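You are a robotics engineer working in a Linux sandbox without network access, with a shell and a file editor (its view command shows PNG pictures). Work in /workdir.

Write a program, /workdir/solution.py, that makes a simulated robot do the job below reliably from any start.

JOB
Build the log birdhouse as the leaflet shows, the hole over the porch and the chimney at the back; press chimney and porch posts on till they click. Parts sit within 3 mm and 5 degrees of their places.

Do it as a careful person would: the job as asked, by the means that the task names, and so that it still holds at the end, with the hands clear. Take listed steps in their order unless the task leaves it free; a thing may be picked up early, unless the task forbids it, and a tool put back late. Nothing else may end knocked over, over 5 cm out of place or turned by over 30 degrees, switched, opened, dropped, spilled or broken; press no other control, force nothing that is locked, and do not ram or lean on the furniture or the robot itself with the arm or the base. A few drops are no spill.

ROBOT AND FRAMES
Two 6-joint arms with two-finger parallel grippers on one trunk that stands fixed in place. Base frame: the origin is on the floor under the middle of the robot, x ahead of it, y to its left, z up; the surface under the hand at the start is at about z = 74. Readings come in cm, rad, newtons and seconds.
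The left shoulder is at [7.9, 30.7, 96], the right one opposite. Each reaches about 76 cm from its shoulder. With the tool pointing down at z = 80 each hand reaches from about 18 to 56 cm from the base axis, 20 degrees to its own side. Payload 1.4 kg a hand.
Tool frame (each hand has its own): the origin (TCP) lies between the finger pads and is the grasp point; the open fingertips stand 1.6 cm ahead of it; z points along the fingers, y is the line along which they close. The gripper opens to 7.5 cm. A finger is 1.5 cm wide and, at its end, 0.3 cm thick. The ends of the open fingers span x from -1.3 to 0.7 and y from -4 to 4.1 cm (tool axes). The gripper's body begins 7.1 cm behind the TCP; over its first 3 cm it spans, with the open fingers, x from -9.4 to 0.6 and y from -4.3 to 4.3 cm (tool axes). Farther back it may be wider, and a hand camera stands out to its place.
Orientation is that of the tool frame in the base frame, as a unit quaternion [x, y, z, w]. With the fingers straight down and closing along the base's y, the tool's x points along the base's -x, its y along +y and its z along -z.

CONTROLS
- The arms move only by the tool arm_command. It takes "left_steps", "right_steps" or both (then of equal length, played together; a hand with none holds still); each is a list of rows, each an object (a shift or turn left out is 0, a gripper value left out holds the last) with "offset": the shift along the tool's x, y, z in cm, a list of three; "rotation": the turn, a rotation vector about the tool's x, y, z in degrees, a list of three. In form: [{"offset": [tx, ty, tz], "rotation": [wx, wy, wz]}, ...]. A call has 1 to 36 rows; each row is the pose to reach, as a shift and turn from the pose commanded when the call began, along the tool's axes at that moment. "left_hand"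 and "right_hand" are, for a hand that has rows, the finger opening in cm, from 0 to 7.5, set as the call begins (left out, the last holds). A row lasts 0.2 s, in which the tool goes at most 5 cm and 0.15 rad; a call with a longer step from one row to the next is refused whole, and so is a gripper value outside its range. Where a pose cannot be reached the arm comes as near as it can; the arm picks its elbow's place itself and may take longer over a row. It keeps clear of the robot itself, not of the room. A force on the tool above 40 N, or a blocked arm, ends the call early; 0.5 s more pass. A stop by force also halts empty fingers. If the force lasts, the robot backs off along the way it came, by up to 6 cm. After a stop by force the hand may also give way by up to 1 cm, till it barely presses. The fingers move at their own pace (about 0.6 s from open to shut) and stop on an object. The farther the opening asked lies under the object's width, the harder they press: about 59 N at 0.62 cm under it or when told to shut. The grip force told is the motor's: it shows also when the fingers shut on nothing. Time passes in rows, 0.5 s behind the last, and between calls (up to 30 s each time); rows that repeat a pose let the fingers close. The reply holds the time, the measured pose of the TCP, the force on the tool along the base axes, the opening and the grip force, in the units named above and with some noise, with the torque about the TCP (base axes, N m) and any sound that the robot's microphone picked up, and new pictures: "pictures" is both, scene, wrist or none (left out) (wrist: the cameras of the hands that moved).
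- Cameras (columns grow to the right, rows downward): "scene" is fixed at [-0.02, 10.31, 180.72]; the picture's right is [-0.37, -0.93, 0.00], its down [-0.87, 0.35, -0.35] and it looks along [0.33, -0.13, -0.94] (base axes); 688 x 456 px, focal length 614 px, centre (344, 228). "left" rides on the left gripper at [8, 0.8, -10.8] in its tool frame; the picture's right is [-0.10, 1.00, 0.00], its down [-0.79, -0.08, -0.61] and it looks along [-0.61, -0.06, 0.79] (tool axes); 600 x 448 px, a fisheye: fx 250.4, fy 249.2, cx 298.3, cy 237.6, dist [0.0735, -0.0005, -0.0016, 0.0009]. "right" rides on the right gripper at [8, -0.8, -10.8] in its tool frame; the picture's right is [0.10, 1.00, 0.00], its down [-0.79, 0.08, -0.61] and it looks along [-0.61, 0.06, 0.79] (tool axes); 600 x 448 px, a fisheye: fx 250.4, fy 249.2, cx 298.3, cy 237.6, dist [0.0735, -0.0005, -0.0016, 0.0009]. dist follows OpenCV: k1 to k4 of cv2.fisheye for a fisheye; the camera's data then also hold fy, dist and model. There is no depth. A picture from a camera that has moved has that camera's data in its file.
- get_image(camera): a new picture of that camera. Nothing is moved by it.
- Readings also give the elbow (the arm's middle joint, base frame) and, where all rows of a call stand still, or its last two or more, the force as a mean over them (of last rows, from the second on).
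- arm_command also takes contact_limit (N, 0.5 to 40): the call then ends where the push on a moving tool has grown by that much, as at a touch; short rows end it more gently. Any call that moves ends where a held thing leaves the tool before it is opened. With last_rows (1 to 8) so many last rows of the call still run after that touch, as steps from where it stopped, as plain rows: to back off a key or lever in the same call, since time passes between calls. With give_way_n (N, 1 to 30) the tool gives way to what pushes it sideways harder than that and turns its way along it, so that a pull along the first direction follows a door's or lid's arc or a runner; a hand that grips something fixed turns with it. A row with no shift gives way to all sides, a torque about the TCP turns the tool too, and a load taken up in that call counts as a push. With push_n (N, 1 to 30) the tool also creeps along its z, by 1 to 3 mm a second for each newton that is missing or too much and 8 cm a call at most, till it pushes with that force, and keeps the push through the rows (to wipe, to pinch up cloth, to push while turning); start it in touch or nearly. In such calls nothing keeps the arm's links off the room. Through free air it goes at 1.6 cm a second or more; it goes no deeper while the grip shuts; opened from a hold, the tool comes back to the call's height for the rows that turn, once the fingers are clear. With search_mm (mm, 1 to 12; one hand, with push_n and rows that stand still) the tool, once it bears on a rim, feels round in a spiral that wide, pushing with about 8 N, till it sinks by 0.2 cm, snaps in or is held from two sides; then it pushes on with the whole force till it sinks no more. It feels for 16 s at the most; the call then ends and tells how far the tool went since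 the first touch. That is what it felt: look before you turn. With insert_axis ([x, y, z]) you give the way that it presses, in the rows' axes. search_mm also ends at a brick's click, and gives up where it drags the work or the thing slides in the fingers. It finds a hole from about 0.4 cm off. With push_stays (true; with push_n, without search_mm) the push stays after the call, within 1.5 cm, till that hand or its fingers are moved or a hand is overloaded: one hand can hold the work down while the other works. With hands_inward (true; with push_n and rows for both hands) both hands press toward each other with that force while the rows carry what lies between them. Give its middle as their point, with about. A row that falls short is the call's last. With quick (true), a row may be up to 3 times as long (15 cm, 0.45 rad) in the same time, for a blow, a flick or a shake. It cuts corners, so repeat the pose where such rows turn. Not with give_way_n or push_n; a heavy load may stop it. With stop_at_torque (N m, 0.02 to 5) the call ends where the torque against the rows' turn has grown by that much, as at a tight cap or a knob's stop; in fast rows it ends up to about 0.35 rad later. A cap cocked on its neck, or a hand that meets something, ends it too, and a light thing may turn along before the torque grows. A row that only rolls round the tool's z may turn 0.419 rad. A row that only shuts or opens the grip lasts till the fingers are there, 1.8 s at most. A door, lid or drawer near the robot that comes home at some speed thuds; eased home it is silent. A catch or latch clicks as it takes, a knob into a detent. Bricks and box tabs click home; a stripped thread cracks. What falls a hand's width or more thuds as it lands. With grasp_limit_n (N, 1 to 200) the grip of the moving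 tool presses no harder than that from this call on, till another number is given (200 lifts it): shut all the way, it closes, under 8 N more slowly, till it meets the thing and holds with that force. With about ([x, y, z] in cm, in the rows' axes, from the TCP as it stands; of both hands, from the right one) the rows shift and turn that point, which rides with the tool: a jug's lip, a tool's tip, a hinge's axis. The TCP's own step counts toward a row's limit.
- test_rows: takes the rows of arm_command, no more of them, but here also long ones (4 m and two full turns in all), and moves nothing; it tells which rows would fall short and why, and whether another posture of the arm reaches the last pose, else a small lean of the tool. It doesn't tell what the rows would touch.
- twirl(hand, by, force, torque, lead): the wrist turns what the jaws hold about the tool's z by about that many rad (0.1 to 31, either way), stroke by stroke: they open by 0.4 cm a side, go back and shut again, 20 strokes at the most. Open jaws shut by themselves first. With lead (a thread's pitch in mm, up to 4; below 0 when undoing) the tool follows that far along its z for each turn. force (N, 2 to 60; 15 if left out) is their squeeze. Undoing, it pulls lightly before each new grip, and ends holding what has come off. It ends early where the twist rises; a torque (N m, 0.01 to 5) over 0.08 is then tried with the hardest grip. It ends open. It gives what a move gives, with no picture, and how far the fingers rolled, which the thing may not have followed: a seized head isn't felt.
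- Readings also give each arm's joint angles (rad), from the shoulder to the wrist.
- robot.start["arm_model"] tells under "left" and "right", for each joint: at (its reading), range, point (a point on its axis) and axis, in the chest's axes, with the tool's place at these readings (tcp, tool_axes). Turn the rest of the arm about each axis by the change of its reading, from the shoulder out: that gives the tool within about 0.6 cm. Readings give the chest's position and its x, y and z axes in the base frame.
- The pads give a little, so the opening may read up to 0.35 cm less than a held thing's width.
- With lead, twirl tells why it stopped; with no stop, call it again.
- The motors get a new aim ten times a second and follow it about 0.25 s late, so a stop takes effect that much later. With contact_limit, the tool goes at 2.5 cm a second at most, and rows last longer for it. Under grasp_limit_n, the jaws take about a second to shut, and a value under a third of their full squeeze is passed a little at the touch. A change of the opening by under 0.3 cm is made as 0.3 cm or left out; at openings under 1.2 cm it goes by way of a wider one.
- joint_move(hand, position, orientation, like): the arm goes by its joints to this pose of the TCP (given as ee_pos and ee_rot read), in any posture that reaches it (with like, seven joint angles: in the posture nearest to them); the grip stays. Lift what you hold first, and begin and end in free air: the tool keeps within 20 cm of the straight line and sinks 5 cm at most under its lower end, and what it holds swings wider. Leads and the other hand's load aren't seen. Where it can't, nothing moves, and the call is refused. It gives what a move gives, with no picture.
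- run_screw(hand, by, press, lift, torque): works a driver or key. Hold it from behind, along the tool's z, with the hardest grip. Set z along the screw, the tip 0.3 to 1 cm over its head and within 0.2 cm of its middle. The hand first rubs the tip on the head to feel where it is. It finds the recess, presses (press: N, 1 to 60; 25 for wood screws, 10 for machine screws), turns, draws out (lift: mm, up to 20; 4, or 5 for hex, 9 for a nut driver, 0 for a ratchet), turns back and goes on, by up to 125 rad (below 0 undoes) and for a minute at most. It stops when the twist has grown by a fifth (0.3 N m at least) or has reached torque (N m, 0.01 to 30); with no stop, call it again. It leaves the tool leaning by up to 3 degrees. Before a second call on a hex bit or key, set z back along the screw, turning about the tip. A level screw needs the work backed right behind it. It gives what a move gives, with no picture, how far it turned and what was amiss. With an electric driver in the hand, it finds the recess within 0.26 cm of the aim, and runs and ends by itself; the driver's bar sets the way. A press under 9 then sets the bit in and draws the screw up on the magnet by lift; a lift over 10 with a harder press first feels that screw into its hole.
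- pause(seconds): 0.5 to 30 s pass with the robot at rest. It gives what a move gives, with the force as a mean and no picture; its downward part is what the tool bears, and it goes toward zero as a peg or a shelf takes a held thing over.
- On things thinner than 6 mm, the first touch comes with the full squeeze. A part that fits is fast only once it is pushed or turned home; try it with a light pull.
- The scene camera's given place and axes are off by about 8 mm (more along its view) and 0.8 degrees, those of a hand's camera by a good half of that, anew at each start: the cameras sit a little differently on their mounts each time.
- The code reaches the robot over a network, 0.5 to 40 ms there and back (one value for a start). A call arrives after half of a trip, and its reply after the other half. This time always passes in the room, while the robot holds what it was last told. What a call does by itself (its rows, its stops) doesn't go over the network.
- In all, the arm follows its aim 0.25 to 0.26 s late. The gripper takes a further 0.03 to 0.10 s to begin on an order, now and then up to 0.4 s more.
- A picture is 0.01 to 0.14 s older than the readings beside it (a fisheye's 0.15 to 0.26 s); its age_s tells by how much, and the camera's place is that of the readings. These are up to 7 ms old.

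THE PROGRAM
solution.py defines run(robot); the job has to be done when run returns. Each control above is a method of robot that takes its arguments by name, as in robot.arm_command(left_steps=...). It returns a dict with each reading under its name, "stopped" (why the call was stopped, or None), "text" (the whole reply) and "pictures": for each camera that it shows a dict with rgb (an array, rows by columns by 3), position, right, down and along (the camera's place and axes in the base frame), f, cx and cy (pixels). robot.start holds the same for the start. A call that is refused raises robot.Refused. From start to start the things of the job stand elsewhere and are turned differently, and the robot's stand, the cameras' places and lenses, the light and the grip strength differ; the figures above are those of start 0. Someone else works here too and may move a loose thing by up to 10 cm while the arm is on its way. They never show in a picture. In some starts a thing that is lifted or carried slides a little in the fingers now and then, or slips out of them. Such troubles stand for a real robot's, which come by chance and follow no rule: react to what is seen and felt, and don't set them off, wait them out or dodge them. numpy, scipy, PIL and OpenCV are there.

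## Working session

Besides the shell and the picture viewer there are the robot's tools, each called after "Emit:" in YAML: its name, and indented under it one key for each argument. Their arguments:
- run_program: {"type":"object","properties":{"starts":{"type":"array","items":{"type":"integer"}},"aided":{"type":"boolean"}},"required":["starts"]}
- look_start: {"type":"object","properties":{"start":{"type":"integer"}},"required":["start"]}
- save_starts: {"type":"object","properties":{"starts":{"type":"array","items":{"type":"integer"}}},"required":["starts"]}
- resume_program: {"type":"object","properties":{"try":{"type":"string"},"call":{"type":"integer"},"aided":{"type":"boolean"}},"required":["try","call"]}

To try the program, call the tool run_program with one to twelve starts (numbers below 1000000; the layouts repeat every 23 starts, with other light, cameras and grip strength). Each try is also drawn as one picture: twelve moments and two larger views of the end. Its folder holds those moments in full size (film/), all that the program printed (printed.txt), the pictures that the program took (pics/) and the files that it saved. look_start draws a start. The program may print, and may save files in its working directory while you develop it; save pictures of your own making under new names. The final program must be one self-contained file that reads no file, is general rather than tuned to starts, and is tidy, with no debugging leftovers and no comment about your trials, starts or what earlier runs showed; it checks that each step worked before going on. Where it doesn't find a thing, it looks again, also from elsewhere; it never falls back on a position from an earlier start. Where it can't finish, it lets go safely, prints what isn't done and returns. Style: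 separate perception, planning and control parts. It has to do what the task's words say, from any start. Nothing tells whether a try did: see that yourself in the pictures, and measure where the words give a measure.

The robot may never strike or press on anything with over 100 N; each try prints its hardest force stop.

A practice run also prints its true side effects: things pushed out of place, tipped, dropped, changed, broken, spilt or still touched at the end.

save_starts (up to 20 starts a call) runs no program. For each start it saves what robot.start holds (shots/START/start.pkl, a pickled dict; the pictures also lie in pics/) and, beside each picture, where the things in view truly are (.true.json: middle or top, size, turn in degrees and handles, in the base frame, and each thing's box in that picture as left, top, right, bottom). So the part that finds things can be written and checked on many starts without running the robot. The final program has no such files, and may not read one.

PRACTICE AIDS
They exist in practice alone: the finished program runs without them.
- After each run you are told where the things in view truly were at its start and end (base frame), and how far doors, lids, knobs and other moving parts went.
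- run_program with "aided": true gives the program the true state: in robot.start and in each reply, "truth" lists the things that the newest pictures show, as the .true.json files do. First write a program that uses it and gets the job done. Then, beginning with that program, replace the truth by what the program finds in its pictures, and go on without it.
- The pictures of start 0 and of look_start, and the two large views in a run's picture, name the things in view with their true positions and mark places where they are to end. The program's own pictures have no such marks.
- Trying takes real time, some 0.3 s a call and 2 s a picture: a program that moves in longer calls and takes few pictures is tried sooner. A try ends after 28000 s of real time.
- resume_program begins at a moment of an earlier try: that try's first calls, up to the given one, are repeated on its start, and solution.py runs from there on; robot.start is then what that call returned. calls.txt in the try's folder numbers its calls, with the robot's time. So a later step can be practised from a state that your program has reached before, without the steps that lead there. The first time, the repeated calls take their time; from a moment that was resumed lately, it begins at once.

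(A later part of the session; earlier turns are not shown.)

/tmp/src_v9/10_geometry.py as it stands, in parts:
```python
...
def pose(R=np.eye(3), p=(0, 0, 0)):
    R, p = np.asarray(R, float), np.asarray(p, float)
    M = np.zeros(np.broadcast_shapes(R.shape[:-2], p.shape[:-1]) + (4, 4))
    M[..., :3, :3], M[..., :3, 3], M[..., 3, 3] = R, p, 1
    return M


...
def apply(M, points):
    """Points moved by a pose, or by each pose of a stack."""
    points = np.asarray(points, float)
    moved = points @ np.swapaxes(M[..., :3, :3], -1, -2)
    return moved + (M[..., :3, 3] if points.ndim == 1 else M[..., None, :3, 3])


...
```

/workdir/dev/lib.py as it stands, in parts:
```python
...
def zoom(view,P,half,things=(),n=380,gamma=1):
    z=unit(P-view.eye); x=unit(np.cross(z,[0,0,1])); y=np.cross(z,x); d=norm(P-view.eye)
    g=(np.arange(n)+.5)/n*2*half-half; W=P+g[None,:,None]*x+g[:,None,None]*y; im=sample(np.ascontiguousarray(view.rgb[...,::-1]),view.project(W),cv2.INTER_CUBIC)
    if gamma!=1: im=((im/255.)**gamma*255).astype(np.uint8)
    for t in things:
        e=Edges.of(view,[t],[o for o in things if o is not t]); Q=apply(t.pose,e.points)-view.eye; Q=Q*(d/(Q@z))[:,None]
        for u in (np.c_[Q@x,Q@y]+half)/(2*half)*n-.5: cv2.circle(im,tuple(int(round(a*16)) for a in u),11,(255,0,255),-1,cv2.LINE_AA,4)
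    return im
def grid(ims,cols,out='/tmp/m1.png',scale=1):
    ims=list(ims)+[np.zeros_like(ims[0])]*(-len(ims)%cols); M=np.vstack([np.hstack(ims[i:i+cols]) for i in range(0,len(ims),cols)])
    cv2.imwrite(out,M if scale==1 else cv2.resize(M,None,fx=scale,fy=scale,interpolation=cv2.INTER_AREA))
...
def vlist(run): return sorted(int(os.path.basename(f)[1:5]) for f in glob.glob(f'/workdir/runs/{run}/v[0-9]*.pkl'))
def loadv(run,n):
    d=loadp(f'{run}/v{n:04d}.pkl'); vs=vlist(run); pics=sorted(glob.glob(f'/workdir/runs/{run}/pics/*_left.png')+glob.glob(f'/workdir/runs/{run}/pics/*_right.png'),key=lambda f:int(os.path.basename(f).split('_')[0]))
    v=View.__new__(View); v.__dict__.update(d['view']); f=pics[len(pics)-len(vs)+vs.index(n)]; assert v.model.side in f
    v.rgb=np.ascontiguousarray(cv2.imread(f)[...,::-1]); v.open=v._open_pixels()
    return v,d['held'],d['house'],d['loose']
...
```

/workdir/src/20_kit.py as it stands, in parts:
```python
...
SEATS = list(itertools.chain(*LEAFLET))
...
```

Emit:
run_program:
  starts: [70,71,72,73,74,75]

```text
start 70: the program ran to its end; ended at 1180 s after 787 calls; force stops 0; side effects: none; picture: runs/040_start70/film.png
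truly, at the start (base frame, cm): birdhouse floor middle [52.0, -2.3, 79.4], turned -96.0 degrees; long plain log middle [35.5, 0.8, 75.0], turned -108.0 degrees; long plain log middle [56.8, 11.8, 75.0], turned 0.0 degrees; short plain log middle [37.8, -16.3, 75.0], turned -10.0 degrees; short plain log middle [38.0, -21.5, 75.0], turned 0.0 degrees; long plain log middle [36.7, 11.1, 75.0], turned 1.0 degrees; long plain log middle [57.5, 15.5, 75.0], turned 0.0 degrees; short green log middle [38.5, -26.7, 75.0], turned -11.0 degrees; short green log middle [52.8, -37.9, 75.0], turned 2.0 degrees; long green log middle [38.2, 16.6, 75.0], turned 12.0 degrees; long green log middle [59.7, 29.3, 75.0], turned -8.0 degrees; short plain log middle [36.3, -32.2, 75.0], turned 7.0 degrees; short plain log middle [37.4, -39.5, 75.0], turned 28.0 degrees; long plain log middle [38.4, 23.7, 75.0], turned -6.0 degrees; long plain log middle [57.1, 22.8, 75.0], turned 1.0 degrees; gable with a hole middle [41.7, 31.2, 77.7], turned -4.0 degrees
truly, at the end (base frame, cm): birdhouse floor middle [48.7, -3.9, 79.4], turned 158.0 degrees; long plain log middle [46.2, -10.0, 76.6], turned 158.0 degrees; long plain log middle [46.2, -10.1, 82.6], turned -23.0 degrees; short plain log middle [42.7, -4.1, 81.6], turned 67.0 degrees; short plain log middle [42.6, -4.0, 77.6], turned 67.0 degrees; long plain log middle [46.2, -10.0, 78.6], turned -23.0 degrees; long plain log middle [49.3, -2.2, 78.6], turned -23.0 degrees; short green log middle [52.8, -8.3, 79.6], turned 68.0 degrees; short green log middle [42.6, -4.0, 79.6], turned 68.0 degrees; long green log middle [46.1, -10.1, 80.6], turned -23.0 degrees; long green log middle [49.4, -2.2, 80.6], turned -23.0 degrees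; short plain log middle [52.8, -8.2, 77.6], turned 68.0 degrees; short plain log middle [52.8, -8.3, 81.6], turned 68.0 degrees; long plain log middle [49.3, -2.3, 82.6], turned -23.0 degrees; long plain log middle [49.3, -2.3, 76.6], turned -23.0 degrees; gable with a hole middle [49.4, -2.3, 87.2], turned -22.0 degrees
Setback: a long plain log is not where it was.
The birdhouse is built.
todo 0 calls 787 cpu 139

start 71: the program ran to its end; ended at 1508 s after 1041 calls; force stops 0; side effects: none; picture: runs/040_start71/film.png
truly, at the start (base frame, cm): birdhouse floor middle [46.9, -12.0, 79.4], turned -89.0 degrees; long plain log middle [30.0, -0.3, 75.0], turned -91.0 degrees; long plain log middle [55.4, 0.8, 75.0], turned -6.0 degrees; short plain log middle [37.2, -24.9, 75.0], turned -177.0 degrees; short plain log middle [31.0, -29.2, 75.0], turned 2.0 degrees; long plain log middle [23.4, -0.6, 75.0], turned -91.0 degrees; long plain log middle [51.6, 6.0, 75.0], turned -1.0 degrees; short green log middle [33.5, -34.9, 75.0], turned 11.0 degrees; short green log middle [32.9, -53.3, 75.0], turned 14.0 degrees; long green log middle [31.8, 10.4, 75.0], turned 0.0 degrees; long green log middle [58.7, 17.2, 75.0], turned 8.0 degrees; short plain log middle [35.3, -41.4, 75.0], turned -12.0 degrees; short plain log middle [34.5, -47.7, 75.0], turned -1.0 degrees; long plain log middle [32.6, 14.6, 75.0], turned 2.0 degrees; long plain log middle [57.0, 11.1, 75.0], turned -11.0 degrees; gable with a hole middle [38.4, 20.4, 77.7], turned 5.0 degrees
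truly, at the end (base frame, cm): birdhouse floor middle [43.6, -11.4, 79.4], turned -78.0 degrees; long plain log middle [50.0, -10.1, 76.6], turned -78.0 degrees; long plain log middle [41.9, -11.8, 82.9], turned -78.0 degrees; short plain log middle [47.0, -16.2, 77.6], turned -167.0 degrees; short plain log middle [44.8, -5.5, 81.6], turned 13.0 degrees; long plain log middle [41.9, -11.9, 76.6], turned -78.0 degrees; long plain log middle [50.0, -10.0, 82.6], turned -78.0 degrees; short green log middle [47.1, -16.4, 79.6], turned 12.0 degrees; short green log middle [44.7, -5.5, 79.6], turned 12.0 degrees; long green log middle [50.0, -10.0, 80.6], turned 102.0 degrees; long green log middle [41.9, -11.8, 80.6], turned -78.0 degrees; short plain log middle [44.8, -5.6, 77.6], turned 12.0 degrees; short plain log middle [47.1, -16.2, 81.6], turned 12.0 degrees; long plain log middle [50.1, -10.0, 78.6], turned 102.0 degrees; long plain log middle [41.8, -11.8, 78.6], turned -78.0 degrees; gable with a hole middle [41.7, -11.6, 87.5], turned -78.0 degrees
Setback: a roof is not where it was.
Setback: the chimney does not go on.
Setback: the right arm stopped: out of reach.
Setback: the chimney does not click and needs a new grip.
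Setback: the chimney does not go on.
Setback: the house does not look as expected.
Setback: the house does not look as expected.
A long plain log still sat too high when it was let go.
todo 0 calls 1041 cpu 174

start 72: the program ran to its end; ended at 1257 s after 826 calls; force stops 0; side effects: none; picture: runs/040_start72/film.png
truly, at the start (base frame, cm): birdhouse floor middle [50.9, -14.1, 79.4], turned -82.0 degrees; long plain log middle [27.9, -10.8, 75.0], turned 93.0 degrees; long plain log middle [54.9, -1.3, 75.0], turned 2.0 degrees; short plain log middle [33.5, -30.5, 75.0], turned 12.0 degrees; short plain log middle [48.3, -30.8, 75.0], turned -6.0 degrees; long plain log middle [31.8, 3.5, 75.0], turned 14.0 degrees; long plain log middle [55.3, 5.4, 75.0], turned -3.0 degrees; short green log middle [32.5, -36.6, 75.0], turned -11.0 degrees; short green log middle [32.1, -52.9, 75.0], turned -9.0 degrees; long green log middle [35.4, 10.1, 75.0], turned 0.0 degrees; long green log middle [52.6, 15.6, 75.0], turned -9.0 degrees; short plain log middle [33.0, -41.5, 75.0], turned 0.0 degrees; short plain log middle [29.2, -46.4, 75.0], turned 165.0 degrees; long plain log middle [32.9, 15.1, 75.0], turned 2.0 degrees; long plain log middle [55.2, 9.7, 75.0], turned 2.0 degrees; gable with a hole middle [31.7, 19.7, 77.7], turned 1.0 degrees
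truly, at the end (base frame, cm): birdhouse floor middle [44.6, -13.8, 79.4], turned -82.0 degrees; long plain log middle [51.2, -13.0, 76.6], turned 98.0 degrees; long plain log middle [51.2, -12.9, 78.6], turned 97.0 degrees; short plain log middle [47.7, -18.9, 81.6], turned 8.0 degrees; short plain log middle [47.8, -18.9, 77.6], turned 8.0 degrees; long plain log middle [42.9, -14.0, 76.6], turned 98.0 degrees; long plain log middle [42.9, -14.1, 78.6], turned 98.0 degrees; short green log middle [47.7, -18.9, 79.6], turned 8.0 degrees; short green log middle [46.3, -8.1, 79.6], turned 8.0 degrees; long green log middle [51.2, -13.0, 80.6], turned 98.0 degrees; long green log middle [42.9, -14.0, 80.6], turned -83.0 degrees; short plain log middle [46.3, -8.0, 77.6], turned 8.0 degrees; short plain log middle [46.3, -8.1, 81.6], turned -172.0 degrees; long plain log middle [51.2, -12.9, 82.6], turned 97.0 degrees; long plain log middle [42.9, -14.1, 82.6], turned 98.0 degrees; gable with a hole middle [42.9, -14.1, 87.2], turned 98.0 degrees
Setback: a short green log is not where it was.
Setback: the left arm stopped: stopped in row 7 (left hand): the held thing left the tool; the commanded pose is now the measured one.
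Setback: a long plain log is not where it was.
Setback: the house does not look as expected.
The birdhouse is built.
todo 0 calls 826 cpu 160

start 73: the program ran to its end; ended at 1112 s after 732 calls; force stops 0; side effects: none; picture: runs/040_start73/film.png
truly, at the start (base frame, cm): birdhouse floor middle [53.6, 2.3, 79.4], turned -101.0 degrees; long plain log middle [39.3, 15.7, 75.0], turned 5.0 degrees; long plain log middle [56.5, 15.4, 75.0], turned -3.0 degrees; short plain log middle [33.4, -0.9, 75.0], turned -82.0 degrees; short plain log middle [37.7, -14.5, 75.0], turned 17.0 degrees; long plain log middle [36.7, 20.1, 75.0], turned 1.0 degrees; long plain log middle [56.9, 20.6, 75.0], turned -2.0 degrees; short green log middle [37.1, -22.3, 75.0], turned 2.0 degrees; short green log middle [35.9, -39.7, 75.0], turned 15.0 degrees; long green log middle [39.7, 25.5, 75.0], turned 9.0 degrees; long green log middle [61.5, 29.4, 75.0], turned 3.0 degrees; short plain log middle [36.6, -26.8, 75.0], turned -5.0 degrees; short plain log middle [35.4, -32.6, 75.0], turned 0.0 degrees; long plain log middle [41.3, 31.8, 75.0], turned -5.0 degrees; long plain log middle [57.5, 25.5, 75.0], turned 0.0 degrees; gable with a hole middle [41.2, 36.5, 77.7], turned 4.0 degrees
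truly, at the end (base frame, cm): birdhouse floor middle [46.7, 0.6, 79.4], turned -67.0 degrees; long plain log middle [45.1, -0.1, 78.6], turned -67.0 degrees; long plain log middle [52.8, 3.2, 78.6], turned -67.0 degrees; short plain log middle [51.1, -3.5, 77.6], turned -157.0 degrees; short plain log middle [46.8, 6.7, 77.6], turned 24.0 degrees; long plain log middle [52.8, 3.2, 82.6], turned -66.0 degrees; long plain log middle [45.0, -0.1, 76.6], turned -66.0 degrees; short green log middle [51.1, -3.5, 79.6], turned 23.0 degrees; short green log middle [46.8, 6.6, 79.6], turned 24.0 degrees; long green log middle [52.8, 3.2, 80.6], turned -67.0 degrees; long green log middle [45.1, -0.1, 80.6], turned -67.0 degrees; short plain log middle [51.2, -3.5, 81.6], turned 23.0 degrees; short plain log middle [46.8, 6.6, 81.6], turned 23.0 degrees; long plain log middle [45.1, -0.2, 82.6], turned -66.0 degrees; long plain log middle [52.8, 3.2, 76.6], turned -67.0 degrees; gable with a hole middle [45.1, -0.1, 87.2], turned -66.0 degrees
The birdhouse is built.
todo 0 calls 732 cpu 112

start 74: the program ran to its end; ended at 1124 s after 782 calls; force stops 0; side effects: none; picture: runs/040_start74/film.png
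truly, at the start (base frame, cm): birdhouse floor middle [47.5, -7.0, 79.4], turned -81.0 degrees; long plain log middle [39.9, 6.6, 75.0], turned -3.0 degrees; long plain log middle [65.6, -6.9, 75.0], turned 71.0 degrees; short plain log middle [37.6, -23.8, 75.0], turned 1.0 degrees; short plain log middle [35.0, -28.1, 75.0], turned 180.0 degrees; long plain log middle [39.5, 10.5, 75.0], turned 0.0 degrees; long plain log middle [60.7, 9.6, 75.0], turned -8.0 degrees; short green log middle [38.0, -31.5, 75.0], turned 0.0 degrees; short green log middle [35.7, -46.5, 75.0], turned -4.0 degrees; long green log middle [43.2, 15.6, 75.0], turned 1.0 degrees; long green log middle [57.5, 20.5, 75.0], turned 0.0 degrees; short plain log middle [37.0, -35.9, 75.0], turned -1.0 degrees; short plain log middle [35.2, -42.1, 75.0], turned -4.0 degrees; long plain log middle [37.5, 20.1, 75.0], turned 3.0 degrees; long plain log middle [61.4, 15.8, 75.0], turned 171.0 degrees; gable with a hole middle [43.3, 25.6, 77.7], turned 10.0 degrees
truly, at the end (base frame, cm): birdhouse floor middle [44.2, -7.8, 79.4], turned -70.0 degrees; long plain log middle [50.4, -5.6, 76.6], turned 110.0 degrees; long plain log middle [42.5, -8.4, 82.6], turned 110.0 degrees; short plain log middle [48.2, -12.1, 77.6], turned 20.0 degrees; short plain log middle [44.5, -1.8, 81.6], turned -161.0 degrees; long plain log middle [42.5, -8.4, 76.6], turned -70.0 degrees; long plain log middle [50.4, -5.6, 82.6], turned -71.0 degrees; short green log middle [44.5, -1.8, 79.6], turned 20.0 degrees; short green log middle [48.3, -12.1, 79.6], turned 20.0 degrees; long green log middle [42.5, -8.4, 80.6], turned -70.0 degrees; long green log middle [50.4, -5.5, 80.6], turned -70.0 degrees;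 short plain log middle [44.6, -1.8, 77.6], turned 20.0 degrees; short plain log middle [48.3, -12.2, 81.6], turned 20.0 degrees; long plain log middle [42.5, -8.4, 78.6], turned -71.0 degrees; long plain log middle [50.3, -5.6, 78.6], turned 110.0 degrees; gable with a hole middle [42.4, -8.4, 87.2], turned -70.0 degrees
The birdhouse is built.
todo 0 calls 782 cpu 144

start 75: the program ran to its end; ended at 1127 s after 731 calls; force stops 0; side effects: none; picture: runs/040_start75/film.png
truly, at the start (base frame, cm): birdhouse floor middle [54.1, 7.4, 79.4], turned -100.0 degrees; long plain log middle [35.6, 11.6, 75.0], turned -68.0 degrees; long plain log middle [59.9, 20.3, 75.0], turned -3.0 degrees; short plain log middle [36.9, -6.9, 75.0], turned -7.0 degrees; short plain log middle [38.0, -12.2, 75.0], turned -5.0 degrees; long plain log middle [39.5, 24.7, 75.0], turned -5.0 degrees; long plain log middle [59.6, 25.1, 75.0], turned -5.0 degrees; short green log middle [38.5, -17.1, 75.0], turned 5.0 degrees; short green log middle [37.9, -33.4, 75.0], turned 12.0 degrees; long green log middle [40.1, 30.0, 75.0], turned 1.0 degrees; long green log middle [60.2, 34.4, 75.0], turned -1.0 degrees; short plain log middle [35.5, -22.2, 75.0], turned -2.0 degrees; short plain log middle [35.9, -26.8, 75.0], turned -6.0 degrees; long plain log middle [38.6, 34.2, 75.0], turned 3.0 degrees; long plain log middle [57.5, 30.5, 75.0], turned 0.0 degrees; gable with a hole middle [47.1, 40.2, 77.7], turned -8.0 degrees
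truly, at the end (base frame, cm): birdhouse floor middle [40.8, 7.3, 79.4], turned 165.0 degrees; long plain log middle [41.2, 9.0, 82.6], turned 164.0 degrees; long plain log middle [39.1, 0.9, 82.6], turned -15.0 degrees; short plain log middle [45.5, 3.5, 81.6], turned 75.0 degrees; short plain log middle [34.9, 6.4, 77.6], turned 75.0 degrees; long plain log middle [41.3, 9.0, 76.6], turned -15.0 degrees; long plain log middle [41.3, 9.1, 78.6], turned -15.0 degrees; short green log middle [34.9, 6.3, 79.6], turned 75.0 degrees; short green log middle [45.6, 3.5, 79.6], turned 76.0 degrees; long green log middle [39.2, 0.9, 80.6], turned -15.0 degrees; long green log middle [41.2, 9.1, 80.6], turned -15.0 degrees; short plain log middle [34.9, 6.4, 81.6], turned 75.0 degrees; short plain log middle [45.5, 3.5, 77.6], turned 75.0 degrees; long plain log middle [39.1, 0.9, 78.6], turned -15.0 degrees; long plain log middle [39.1, 0.9, 76.6], turned -15.0 degrees; gable with a hole middle [41.3, 9.2, 87.2], turned -15.0 degrees
Setback: the left hand has no clear way.
The birdhouse is built.
todo 0 calls 731 cpu 142
```

```bash
cd /workdir; cat show; grep -n "TROUBLE\|height_over" runs/040_start71/log.txt | cut -c1-220
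```

```text
#!/bin/bash
# show RUN FROM TO [extra-exclude]
awk -F'[][ ]' -v a=$2 -v b=$3 '$2>=a && $2<=b' /workdir/runs/$1/log.txt | grep -vE "glide miss|settle|STEP|look (left|right)|cmd .*\]  (stops so.*)?$|${4:-XXXX}" | sed -E 's/ +/ /g; s/ [0-9]+s\]/]/; s/ [0-9.]+s$//' | cut -c1-${W:-140}
701:[598 874s] TROUBLE Lost a roof is not where it was
877:[725 1049s] TROUBLE Trouble the chimney does not go on
888:[733 1060s] TROUBLE Trouble the right arm stopped: out of reach
958:[784 1129s] TROUBLE Trouble the right arm stopped: stopped in row 11 (right hand): the arm was blocked; the commanded pose is now the measured one
960:[784 1129s] TROUBLE Trouble the chimney does not click and needs a new grip
1142:[876 1234s] TROUBLE Trouble the chimney does not go on
1215:[923 1310s] TROUBLE HouseMoved the house does not look as expected
1306:[973 1388s] TROUBLE HouseMoved the house does not look as expected
```

```bash
cd /workdir; cat dev/hooks.py; cat dev/lib.py 2>/dev/null | head -80; ls dev
```

```text
# ---------------- development hooks (not part of the final program) ----------------
import pickle, time, traceback, os, sys
np.set_printoptions(precision=2, suppress=True, linewidth=200)
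_LOG = open('log.txt', 'w'); _S = dict(calls=0, t=0.0, views=0, truth={})
def _log(*a): print(f"[{_S['calls']} {_S['t']:.0f}s]", *a, file=_LOG, flush=True)
_SHARED = {k.name: k for k in PARTS + [FLOOR]}; _SHARED.update({k.name + '.shape': k.shape for k in PARTS + [FLOOR]}); _SHARED.update({f'seat{i}': s for i, s in enumerate(SEATS)})
class _P(pickle.Pickler):
    def persistent_id(self, o):
        if isinstance(o, _Robot): return 'robot'
        if isinstance(o, (Kind, Shape, Seat)): return next((n for n, v in _SHARED.items() if v is o), None)
class _U(pickle.Unpickler):
    def find_class(self, m, n): return globals()[n] if n in globals() and not m.startswith('numpy') else super().find_class(m, n)
    def persistent_load(self, n): return _S.get('robot') if n == 'robot' else _SHARED[n]
def _dump(o, name):
    import types; m = sys.modules.setdefault(__name__, types.ModuleType(__name__)); m.__dict__.update({k: v for k, v in globals().items() if isinstance(v, type)})
    with open(name, 'wb') as f: _P(f).dump(o)
class _Robot:
    def __init__(self, r): self.r, self.start, self.Refused = r, r.start, r.Refused
    def __getattr__(self, name):
        def call(**k):
            _S['calls'] += 1
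            out = getattr(self.r, name)(**k); _S['t'] = out.get('t', _S['t'])
            if name == 'get_image' and out.get('truth'): _S['truth'] = out['truth']; pickle.dump(out['truth'], open(f"t{_S['calls']:04d}.pkl", 'wb'))
            if name == 'arm_command':
                side = 'left' if 'left_steps' in k else 'right'
                extra = [l for l in out['text'].split('\n') if not l.startswith(('left_', 'right_', 'left joints', 'right joints', 't:', 'chest', 'time'))]
                if _S.get('pressing'): _log('     F', out[side + '_ft_force'], read_pose(out, side)[:3, 3])
                opts = {a: b for a, b in k.items() if not a.endswith('_steps')}
                if out['stopped'] or opts or extra: _log('   cmd', side, len(k[side + '_steps']), opts, 'w', out[side + '_width'], 'F', out[side + '_ft_force'], out['stopped'] or '', ' | '.join(extra)[:400])
            if name == 'test_rows' and 'fall short' in out['text']: _log('   TEST', out['text'][:500].replace('\n', ' '), len(list(k.values())[0]))
            return out
        return call
def _wrap(cls, name, before=None, after=None):
    f = getattr(cls, name)
    def g(self, *a, **k):
        if before: before(self, *a, **k)
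        r = f(self, *a, **k)
        if after: after(self, r, *a, **k)
        return r
    setattr(cls, name, g)
def _wrapf(name, after):
    f = globals()[name]
    def g(*a, **k):
        t = time.process_time(); r = f(*a, **k); after(r, time.process_time() - t, *a, **k); return r
    globals()[name] = g
def _tw(A, B): return np.r_[B[:3, 3] - A[:3, 3], Rotation.from_matrix(B[:3, :3] @ A[:3, :3].T).as_rotvec() / DEG]
def _look(arm, v):
    _S['views'] += 1; b = _S.get('b'); s = {k: x for k, x in v.__dict__.items() if k not in ('_tones', '_colours', 'rgb', 'open')}
    _dump(dict(view=s, held=arm.held, house=b.house, loose=b.loose), f"v{_S['calls']:04d}.pkl"); _log('   look', arm.side, v.tool[:3, 3])
_wrap(Arm, 'look', after=_look)
def _moved(arm, r, tool, *a, **k):
    if not _S.get('in'): _log('     glide miss', _tw(tool, arm.tool), 'F', arm.reply[arm.side + '_ft_force'])
_wrap(Arm, 'glide', after=_moved)
def _s0(arm, *a): _S['in'] = _S['calls']
def _s1(arm, r, tool, *a): n = _S['calls'] - _S.pop('in'); _log('     settle', n, _tw(tool, arm.tool))
_wrap(Arm, 'settle', _s0, _s1)
_wrapf('sight_part', lambda f, t, v, th, o: sys._getframe(2).f_code.co_name in ('see_loose', 'set_down', 'has_gone') and _log(f'   part {th.kind.name} sup {f.support:.2f}/{f.count}', _tw(th.pose, f.pose), f'{t:.1f}s'))
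_bm = BrickMatch.__init__
def _brick(self, views, th, o):
    _bm(self, views, th, o)
    if sys._getframe(1).f_code.co_name == 'see_loose': _log(f'   part chimney joint {len(views)} sup {self.support:.2f}', _tw(th.pose, self.pose))
BrickMatch.__init__ = _brick
_wrapf('sight_held', lambda f, t, v, h: _log(f'   held sup {f.support:.2f}/{f.count}', to_twist(inverse(v.tool) @ f.pose @ inverse(h.pose)) * np.r_[1, 1, 1, [1 / DEG] * 3], f'{t:.1f}s'))
_wrapf('sight_house', lambda f, t, v, h, *a: _log(f'   house sup {f.support:.2f}/{f.count}', _tw(h[0].pose, f.pose), f'{t:.1f}s')) if 'sight_house' in globals() else 0
_wrapf('find_parts', lambda r, t, v, w, k, *g: _log('  find', ['PROPPED' for x in r[0] if x.propped] or '', len(v), 'views', {k.name: n for k, n in w.items()} if len(w) < 4 else len(w), 'found', len(r[0]), 'doubt', [(x.kind.name, x.middle[:2].round().tolist(), round(float(x.support), 2)) for x in r[1][:3]], f'{t:.1f}s'))
_wrapf('choose_site', lambda r, t, m, room, h, s, *a: _log('  site', h[0].pose[:2, 3], round(heading(h[0].pose) / DEG), '->', r and (r[0][:2, 3], round(heading(r[0]) / DEG), [x.kind.name for x in r[1]]), f'{t:.1f}s'))
def _hold(h): return f"{h.model.side} {h.thing.middle[:2].round(1)} up {h.thing.pose[2, 2]:.1f} pitch {np.degrees(np.arcsin(-h.tool[2, 0])):.0f} w{h.width:.1f}/{h.opening:.1f} c{h.cost:.1f}"
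_wrap(Builder, 'pick', lambda b, t, h: _log(' pick', t.kind.name, _hold(h)))
_wrap(Builder, 'set_down', lambda b, a, h: _log(' set_down', _hold(h)))
_wrap(Builder, 'insert', lambda b, a, s, h: _log(' insert', SEATS.index(s), _hold(h)))
_wrap(Builder, 'look_at', lambda b, p, *a, **k: _log(' look_at', p, a))
_wrap(Builder, 'slide_floor', lambda b, s: _log(' slide'))
def _misfit(r, t, *a):
    fr = sys._getframe(2)
    if fr.f_code.co_name == 'height_over_seat':
        s, f, b = (fr.f_locals[k] for k in ('seat', 'fit', 'self')); _log(f'   SEAT {SEATS.index(s)} sup {f.support:.2f}/{f.count}', np.array([]), _tw(s.on(b.floor.pose).pose, f.pose))
    _log('   misfit', np.array(r))
_wrapf('misfit', _misfit)
_wrap(Arm, 'press_down', lambda a, p, f: _log('   press', f, a.tool[:3, 3]), lambda a, r, p, f: _log('   pressed', a.clicked, a.tool[:3, 3]))
_wrap(Arm, 'sway_down', after=lambda a, r, t, *x: _log('     sway', x, _tw(t, a.tool), 'F', a.reply[a.side + '_ft_force']))
_wrap(Builder, 'line_up', lambda b, a, s, p, t, n: n and _log('   probe', n))
def _ckpt(b):
    _log('STEP', 20 - len(b.todo)); b.ground and _dump((b, _S['calls']), f"ck{_S['calls']:04d}.pkl")
_wrap(Builder, 'step', _ckpt)
_init = Trouble.__init__
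def _trouble(self, *a): Exception.__init__(self, *a); _log('TROUBLE', type(self).__name__, *a)
Trouble.__init__ = _trouble
_binit = Builder.__init__
def _builder(self, robot):
    if RESUME:
        b, _S['calls'] = _U(open(RESUME, 'rb')).load(); self.__dict__.update(b.__dict__); _fresh(self)
    else: _binit(self, robot)
    _S['b'] = self
Builder.__init__ = _builder
Thing.propped = False
def _fresh(b):
    if not hasattr(b.ground, 'stray_area'): b.ground.stray_area = (b.ground.inside > -14) & (b.ground.foreign > 0.6)
    for a in b.arms.values(): a.__dict__.setdefault('clicked', False)
    for k, v in dict(surveys=0, tries=Counter(), too_high=[], house_seen=False, stuck=[], postponed=False, ghosts=[], survey_due=False).items(): b.__dict__.setdefault(k, v)
DROP, DROP_KINDS = 0.0, PARTS
_wrap(Builder, 'pick', after=lambda b, r, t, h: _S.update(fresh=True))
_play = Arm.play
def _dropping(arm, commands, opening=None):
    rng = _S.setdefault('rng', np.random.default_rng(int(abs(arm.robot.start['left_ee_pos'][0] * 100)) + _S['calls']))
    if arm.held and len(commands) > 10 and _S.pop('fresh', False) and arm.held.kind in DROP_KINDS and rng.random() < DROP:
        k = int(rng.integers(4, 8)); _play(arm, commands[:k - 1]); _play(arm, commands[k - 1:k + 1], arm.opening + 1.0); _play(arm, commands[k:k + 1] * 2, 0)
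        arm.relax(); raise Trouble(f'PRACTICE DROP of {arm.held.kind.name} at {arm.tool[:3, 3]}')
    return _play(arm, commands, opening)
Arm.play = _dropping
_wrap(Builder, 'recover', lambda b, t: isinstance(t, Trouble) or (_log('TROUBLE BUG', ''.join(traceback.format_exception(t))), print('BUG')))
_run = run
def run(robot):
    _S['robot'] = _Robot(robot)
    try: _run(_S['robot'])
    except Exception:
        _log(traceback.format_exc()); print(traceback.format_exc()[-300:])
    b = _S['b']; _log('END todo', len(b.todo)); print('todo', len(b.todo), 'calls', _S['calls'], 'cpu', round(time.process_time()))
import glob,os,pickle,sys,time
for _f in sorted(glob.glob('/workdir/src/[0-9]*.py')): exec(compile(open(_f).read(),_f,'exec'),globals())
np.set_printoptions(precision=2,suppress=True,linewidth=170)
def draw(view,things,sc=2,col=(255,0,255),crop=None):
    im=cv2.resize(view.rgb[...,::-1],None,fx=sc,fy=sc,interpolation=cv2.INTER_CUBIC)
    for t in things:
        e=Edges.of(view,[t],[o for o in things if o is not t])
        for u in view.project(apply(t.pose,e.points)): cv2.circle(im,tuple(int(round(x*16)) for x in (u+.5)*sc-.5),10,col,-1,cv2.LINE_AA,4)
    return im
def zoom(view,P,half,things=(),n=380,gamma=1):
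    z=unit(P-view.eye); x=unit(np.cross(z,[0,0,1])); y=np.cross(z,x); d=norm(P-view.eye)
    g=(np.arange(n)+.5)/n*2*half-half; W=P+g[None,:,None]*x+g[:,None,None]*y; im=sample(np.ascontiguousarray(view.rgb[...,::-1]),view.project(W),cv2.INTER_CUBIC)
    if gamma!=1: im=((im/255.)**gamma*255).astype(np.uint8)
    for t in things:
        e=Edges.of(view,[t],[o for o in things if o is not t]); Q=apply(t.pose,e.points)-view.eye; Q=Q*(d/(Q@z))[:,None]
        for u in (np.c_[Q@x,Q@y]+half)/(2*half)*n-.5: cv2.circle(im,tuple(int(round(a*16)) for a in u),11,(255,0,255),-1,cv2.LINE_AA,4)
    return im
def grid(ims,cols,out='/tmp/m1.png',scale=1):
    ims=list(ims)+[np.zeros_like(ims[0])]*(-len(ims)%cols); M=np.vstack([np.hstack(ims[i:i+cols]) for i in range(0,len(ims),cols)])
    cv2.imwrite(out,M if scale==1 else cv2.resize(M,None,fx=scale,fy=scale,interpolation=cv2.INTER_AREA))
def yaw_of(M): return np.degrees(np.arctan2(M[1,0],M[0,0]))
def topview(things,bg=None,sc=4,extra=(),text=''):
    lo=np.array([12,-64]); im=np.full((68*sc,124*sc,3),60,np.uint8) if bg is None else cv2.resize(bg,(124*sc,68*sc))[::-1,::-1].copy()
    def px(P): return np.c_[(60-P[:,1])*sc,(80-P[:,0])*sc].round().astype(np.int32)
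    for t,f in [(t,1) for t in things]+[(t,0) for t in extra]:
        c={GREEN:(80,200,80),BRIGHT:(255,255,255)}.get(t.kind.colour,(80,80,220) if t.kind is CHIMNEY else (120,180,230))
        h=cv2.convexHull(px(apply(t.pose,t.shape.corners)))
        cv2.fillConvexPoly(im,h,c) if f else cv2.polylines(im,[h],True,(255,0,255),1)
        if t.kind is FLOOR:
            for u in px(apply(t.pose,np.array([(*p,0) for p in PORCH_PEGS]))): cv2.circle(im,tuple(int(x) for x in u),3,(0,0,0) if f else (255,0,255),-1)
    cv2.putText(im,text,(3,68*sc-5),0,.5,(0,255,255),1)
    return im
RUNS={int(r.split('start')[1]):r for r in ['010_start%d'%k for k in(0,1,2,3,5,10,13,20)]+['011_start%d'%k for k in(4,6,7,8,9,11,12,14)]}
_SHARED = {k.name: k for k in PARTS + [FLOOR]}; _SHARED.update({k.name + '.shape': k.shape for k in PARTS + [FLOOR]}); _SHARED.update({f'seat{i}': s for i, s in enumerate(SEATS)})
class _U(pickle.Unpickler):
    def find_class(self, m, n): return globals()[n] if n in globals() and not m.startswith('numpy') else super().find_class(m, n)
    def persistent_load(self, n): return None if n == 'robot' else _SHARED[n]
Thing.propped=False
def loadp(p): return _U(open('/workdir/runs/'+p,'rb')).load()
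def vlist(run): return sorted(int(os.path.basename(f)[1:5]) for f in glob.glob(f'/workdir/runs/{run}/v[0-9]*.pkl'))
def loadv(run,n):
    d=loadp(f'{run}/v{n:04d}.pkl'); vs=vlist(run); pics=sorted(glob.glob(f'/workdir/runs/{run}/pics/*_left.png')+glob.glob(f'/workdir/runs/{run}/pics/*_right.png'),key=lambda f:int(os.path.basename(f).split('_')[0]))
    v=View.__new__(View); v.__dict__.update(d['view']); f=pics[len(pics)-len(vs)+vs.index(n)]; assert v.model.side in f
    v.rgb=np.ascontiguousarray(cv2.imread(f)[...,::-1]); v.open=v._open_pixels()
    return v,d['held'],d['house'],d['loose']
def drawfit(fit,sc=2,extra=()):
    e=fit.edges[0]; view=e.view
    im=cv2.resize(view.rgb[...,::-1],None,fx=sc,fy=sc,interpolation=cv2.INTER_CUBIC)
    for f in (fit,*extra):
        e=f.edges[0]; e.search(f.relative(e),2); a=e.agreement(f.relative(e))
        for u,g in zip(view.project(apply(f.pose,e.points)),a): cv2.circle(im,tuple(int(round(x*16)) for x in (u+.5)*sc-.5),16,(255,255,0) if g>.5 else (255,0,255),-1,cv2.LINE_AA,4)
    return im
def renew(house):
    f=house[0].at(level(house[0])); return [f]+[s.on(f.pose) for s in SEATS[:len(house)-1]]
__pycache__
ba0.py
cal.py
calall.sh
chk.py
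closeup_solution.py
crop.py
drops.py
dry.py
ends.py
ex.py
exp.py
fingerfit.py
hooks.py
kfit.py
kfit2.py
kin.py
lib.py
mod0.py
mont.py
peek.py
pf.py
pf2.py
stop.py
survey_solution.py
vis0.py
```

```bash
cd /workdir; grep -n "insert\|SEAT" runs/040_start71/log.txt | cut -c1-150 | tail -32
```

```text
426:[375 556s]    SEAT 8 sup 0.88/177 [] [-0.03  0.01  0.08  0.06 -0.12  0.07]
438:[385 573s]  insert 9 left [ 40.5 -12.4] up 1.0 pitch 30 w2.0/3.7 c0.3
459:[403 599s]    SEAT 9 sup 0.92/181 [] [ 0.06  0.02  0.1  -0.25  0.91 -0.29]
471:[413 615s]  insert 10 right [ 45.5 -17.1] up 1.0 pitch 15 w2.0/3.7 c0.2
492:[432 640s]    SEAT 10 sup 0.94/168 [] [-0.03  0.04 -0.04 -0.15 -0.47  0.31]
504:[440 650s]  insert 11 right [43.6 -6.2] up 1.0 pitch 5 w2.0/3.7 c0.3
525:[459 675s]    SEAT 11 sup 0.95/166 [] [ 0.03  0.03 -0.01 -0.06 -0.34  0.01]
538:[469 691s]  insert 12 left [ 48.7 -10.6] up 1.0 pitch 40 w2.0/3.7 c0.4
559:[487 715s]    SEAT 12 sup 0.86/176 [] [ 0.07  0.02  0.01 -0.19 -0.5  -0.26]
572:[495 728s]  insert 13 left [ 40.3 -12.3] up 1.0 pitch 35 w2.0/3.7 c0.3
593:[514 754s]    SEAT 13 sup 0.87/152 [] [ 0.07 -0.08  0.45 -2.1  -0.32 -0.22]
605:[523 770s]    SEAT 13 sup 0.86/154 [] [ 0.07 -0.1   0.43 -2.38  0.01 -0.21]
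617:[532 785s]    SEAT 13 sup 0.84/157 [] [ 0.05 -0.05  0.45 -2.07 -0.36 -0.27]
629:[541 801s]    SEAT 13 sup 0.87/155 [] [ 0.1  -0.07  0.4  -2.35 -0.01 -0.17]
642:[549 813s]  insert 14 left [ 48.6 -10.9] up 1.0 pitch 45 w1.6/3.3 c0.5
662:[567 833s]    SEAT 14 sup 0.94/114 [] [ 0.   -0.02  0.15 -0.05  0.1  -0.08]
674:[575 845s]  insert 15 left [ 40.4 -12.4] up 1.0 pitch 35 w1.6/3.3 c0.3
694:[593 865s]    SEAT 15 sup 0.94/120 [] [-0.03 -0.05  0.21  0.12 -0.25 -0.1 ]
720:[614 897s]  insert 16 right [ 44.4 -11.7] up 1.0 pitch 25 w1.8/3.5 c0.2
740:[629 918s]    SEAT 16 sup 0.82/426 [] [ 0.08  0.12  0.27 -1.68  1.55 -0.9 ]
776:[663 984s]  insert 17 right [ 48.4 -11.2] up 1.0 pitch 55 w2.5/4.2 c0.1
882:[728 1051s]  insert 17 right [ 47.5 -10.9] up 1.0 pitch 57 w2.4/4.1 c1.1
914:[755 1090s]  insert 17 right [ 48.9 -11.5] up 1.0 pitch 55 w2.5/4.2 c3.6
994:[803 1153s]  insert 17 right [ 48.4 -10.9] up 1.0 pitch 55 w2.5/4.2 c4.8
1209:[920 1303s]  insert 17 left [ 48.8 -11.4] up 1.0 pitch 55 w2.5/4.2 c0.4
1229:[934 1328s]  insert 17 left [ 48.6 -10.7] up 1.0 pitch 56 w2.5/4.2 c0.3
1284:[962 1368s]    SEAT 17 sup 0.61/133 [] [0.12 0.1  0.5  0.02 0.7  0.36]
1300:[970 1381s]  insert 18 left [ 35.8 -18.6] up 1.0 pitch 55 w1.6/3.3 c0.3
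1325:[990 1419s]  insert 18 left [ 36.  -18.6] up 1.0 pitch 55 w1.6/3.3 c0.3
1361:[1010 1452s]    SEAT 18 sup 0.87/100 [] [ 0.03 -0.    0.19  0.12 -0.11 -0.01]
1378:[1019 1471s]  insert 19 left [33.7 -8.6] up 1.0 pitch 55 w1.6/3.3 c0.2
1414:[1039 1501s]    SEAT 19 sup 0.90/103 [] [ 0.03 -0.01  0.14  0.24  0.07 -0.01]
```

```bash
cd /workdir; sed -n 560,632p runs/040_start71/log.txt | sed -E 's/ +/ /g' | cut -c1-170
```

```text
[487 715s] misfit [ 0.03 -0.02]
[487 715s] STEP 13
[487 715s] pick long plain log left [54.4 -0.3] up 1.0 pitch 35 w2.0/3.7 c0.3
[489 721s] cmd left 20 {'left_hand': 3.7} w 3.71 F [-1.2, -0.5, -0.7] 
[490 721s] look left [55.48 -0.5 79.67]
[490 721s] part long plain log sup 0.87/178 [ 0.02 0.25 0.07 -0.1 -0.25 0.15] 0.0s
[490 721s] house sup 0.52/192 [ 0.31 -0. 0.05 0.16 0.03 0.35] 0.2s
[491 722s] glide miss [-0.01 -0.08 0.09 -0.19 0.42 -0.28] F [0.6, -0.6, 0.1]
[492 724s] glide miss [ 0.02 0.01 0.03 0.22 -0.34 0.2 ] F [-0.3, -0.5, 0.5]
[493 725s] glide miss [-0.02 -0.09 -0.12 0.15 -0.19 0.07] F [-1.0, -0.4, -0.1]
[494 726s] cmd left 2 {'left_hand': 0.0} w 1.91 F [0.5, -0.1, 1.1] 
[495 728s] glide miss [ 0.03 0.07 -0.4 0.34 -0.19 0.24] F [0.8, -0.3, -0.9]
[495 728s] insert 13 left [ 40.3 -12.3] up 1.0 pitch 35 w2.0/3.7 c0.3
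[498 733s] look left [ 40.6 -13.42 88.35]
[498 733s] held sup 0.79/62 [ 0.03 -0.07 -0.29 -0.09 0.28 -0.27] 0.1s
[498 733s] house sup 0.75/491 [-0.03 -0.1 0.11 -0.18 0.31 -0.04] 0.3s
[499 735s] glide miss [0.06 0.12 0.04 0.25 0.2 0.14] F [-0.5, 0.1, -0.2]
[500 736s] glide miss [-0.06 -0.03 -0.21 0.16 0.04 -0.06] F [3.4, -2.8, 0.4]
[501 736s] look left [ 40.56 -13.81 87. ]
[501 736s] held sup 0.84/58 [-0.07 0.01 -0. 0.31 0.26 0.39] 0.1s
[501 736s] house sup 0.77/489 [ 0.04 -0.04 0.1 -0.14 0.18 0.04] 0.3s
[507 742s] settle 6 [ 0.03 0.03 0. -0.1 0.03 -0.07]
[508 744s] glide miss [-0.01 -0.06 0.2 -0.06 0.09 -0.16] F [-0.9, 1.9, 0.0]
[509 744s] look left [ 40.61 -13.82 85.35]
[509 744s] held sup 0.82/45 [-0.12 -0.03 0.1 -0.11 0.19 0.02] 0.1s
[509 744s] house sup 0.75/517 [ 0.02 0.07 0.08 -0.02 0.38 0.11] 0.4s
[509 744s] misfit [0.31 1.9 ]
[510 745s] glide miss [ 0.05 -0.11 0.29 -0.14 -0.12 0.2 ] F [-0.1, -0.4, 0.2]
[511 750s] sway (1.1, 0.3) [ 0.05 -0.15 0.54 -0.49 -0.06 -0.08] F [-0.4, 1.6, 5.9]
[512 752s] cmd left 2 {'left_hand': 3.7} w 3.71 F [0.0, 0.5, 0.9] 
[513 754s] glide miss [ 0.04 -0.2 0.04 -0.17 -0.03 -0.07] F [0.8, -1.2, 0.5]
[514 754s] look left [ 40.74 -13.92 88.74]
[514 754s] house sup 0.70/735 [-0.06 0.02 0.14 -0.05 0.2 -0.14] 0.4s
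[514 754s] SEAT 13 sup 0.87/152 [] [ 0.07 -0.08 0.45 -2.1 -0.32 -0.22]
[514 754s] misfit [0.11 0.5 ]
[515 756s] glide miss [ 0.03 -0.09 0.28 -0.17 0.01 0.08] F [-1.8, 1.2, 0.5]
[516 758s] glide miss [-0. -0.01 -0. -0.08 0.07 -0.03] F [0.0, -1.0, 0.6]
[517 759s] glide miss [-0.04 0.01 -0.08 -0.08 0.07 -0.03] F [0.6, 0.0, 0.5]
[518 760s] cmd left 2 {'left_hand': 0.0} w 1.91 F [0.7, 0.0, 0.4] 
[519 761s] glide miss [ 0.01 -0. -0.28 -0.02 0.16 -0.05] F [-0.6, 0.1, 0.0]
[520 766s] sway (1.2, 0.4) [-0.05 -0.03 0.36 -0.47 0.35 -0.11] F [-0.9, 1.9, 6.5]
[521 768s] cmd left 2 {'left_hand': 3.7} w 3.71 F [0.1, 0.0, -0.7] 
[522 770s] glide miss [-0.06 -0.04 -0.26 -0.2 0.32 -0.01] F [0.4, -0.3, -1.3]
[523 770s] look left [ 40.65 -13.77 88.43]
[523 770s] house sup 0.72/747 [ 0.02 -0.05 0.15 -0.04 0.23 -0.03] 0.5s
[523 770s] SEAT 13 sup 0.86/154 [] [ 0.07 -0.1 0.43 -2.38 0.01 -0.21]
[523 770s] misfit [0.12 0.49]
[524 772s] glide miss [-0.02 -0.06 0.07 -0.21 0.32 -0.01] F [-0.5, 0.7, 0.9]
[525 774s] glide miss [-0.07 0.06 -0.03 0.02 -0.15 0.05] F [0.3, -0.3, 0.7]
[526 775s] glide miss [-0.04 -0.03 -0.02 0.02 -0.16 0.05] F [-0.7, 0.9, -0.4]
[527 776s] cmd left 2 {'left_hand': 0.0} w 1.91 F [-0.9, 0.6, 0.2] 
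[528 777s] glide miss [ 0.02 0.04 -0.31 0.24 0.12 0.05] F [-1.0, 1.9, -0.6]
[529 781s] sway (1.2, 0.55) [-0.05 -0.07 0.4 -0.34 0.1 -0.12] F [-1.2, 2.3, 7.9]
[530 783s] cmd left 2 {'left_hand': 3.7} w 3.71 F [0.1, 0.4, 0.3] 
[531 785s] glide miss [-0.06 -0.07 -0.34 0.34 0.01 -0.08] F [1.2, 0.3, -1.0]
[532 785s] look left [ 40.65 -13.79 88.35]
[532 785s] house sup 0.70/752 [-0.02 -0.04 0.13 -0.02 0.2 0.14] 0.5s
[532 785s] SEAT 13 sup 0.84/157 [] [ 0.05 -0.05 0.45 -2.07 -0.36 -0.27]
[532 785s] misfit [0.06 0.52]
[533 788s] glide miss [ 0.01 0.01 -0.02 0.27 -0.08 -0.06] F [0.8, 0.0, -0.4]
[534 789s] glide miss [ 0.03 -0.05 -0.05 0.18 -0.01 -0.08] F [-0.5, -0.2, 0.0]
[535 791s] glide miss [-0.11 0.11 -0.31 -0.07 -0.13 -0.13] F [-0.4, 0.6, -0.2]
[536 792s] cmd left 2 {'left_hand': 0.0} w 1.91 F [-0.9, 2.0, 0.1] 
[537 793s] glide miss [-0.03 0.1 -0.27 0.25 0.08 -0.1 ] F [-0.1, 0.5, -0.4]
[538 797s] sway (1.2, 0.7) [-0.01 -0.1 0.36 -0.59 0.03 -0.02] F [-0.2, 0.1, 6.4]
[539 799s] cmd left 2 {'left_hand': 3.7} w 3.71 F [-0.1, -0.4, 0.9] 
[540 801s] glide miss [-0.05 0.08 -0.22 -0.24 -0.07 0.1 ] F [-0.3, -0.3, -0.6]
[541 801s] look left [ 40.66 -13.65 88.47]
[541 801s] house sup 0.73/747 [ 0.1 0.01 0.12 -0.09 0.29 0.1 ] 0.6s
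[541 801s] SEAT 13 sup 0.87/155 [] [ 0.1 -0.07 0.4 -2.35 -0.01 -0.17]
[541 801s] misfit [0.11 0.49]
[541 801s] STEP 14
[541 801s] pick plain gable left [43.2 25.9] up 1.0 pitch 45 w1.6/3.3 c0.2
```

```bash
cd /workdir; cat > /tmp/t.py <<'EOF'
from lib import *
run='040_start71'
ims=[]
for n in [n for n in vlist(run) if 495<=n<=549][:8]:
    v,h,house,loose=loadv(run,n)
    P=apply(house[0].pose,SEATS[13].pose[:3,3])
    ims.append(zoom(v,P+(0,0,1),10,n=480)); cv2.putText(ims[-1],str(n),(5,20),0,.7,(0,255,255),2)
grid(ims,4)
EOF
./py /tmp/t.py
```

```text
(no output)
```

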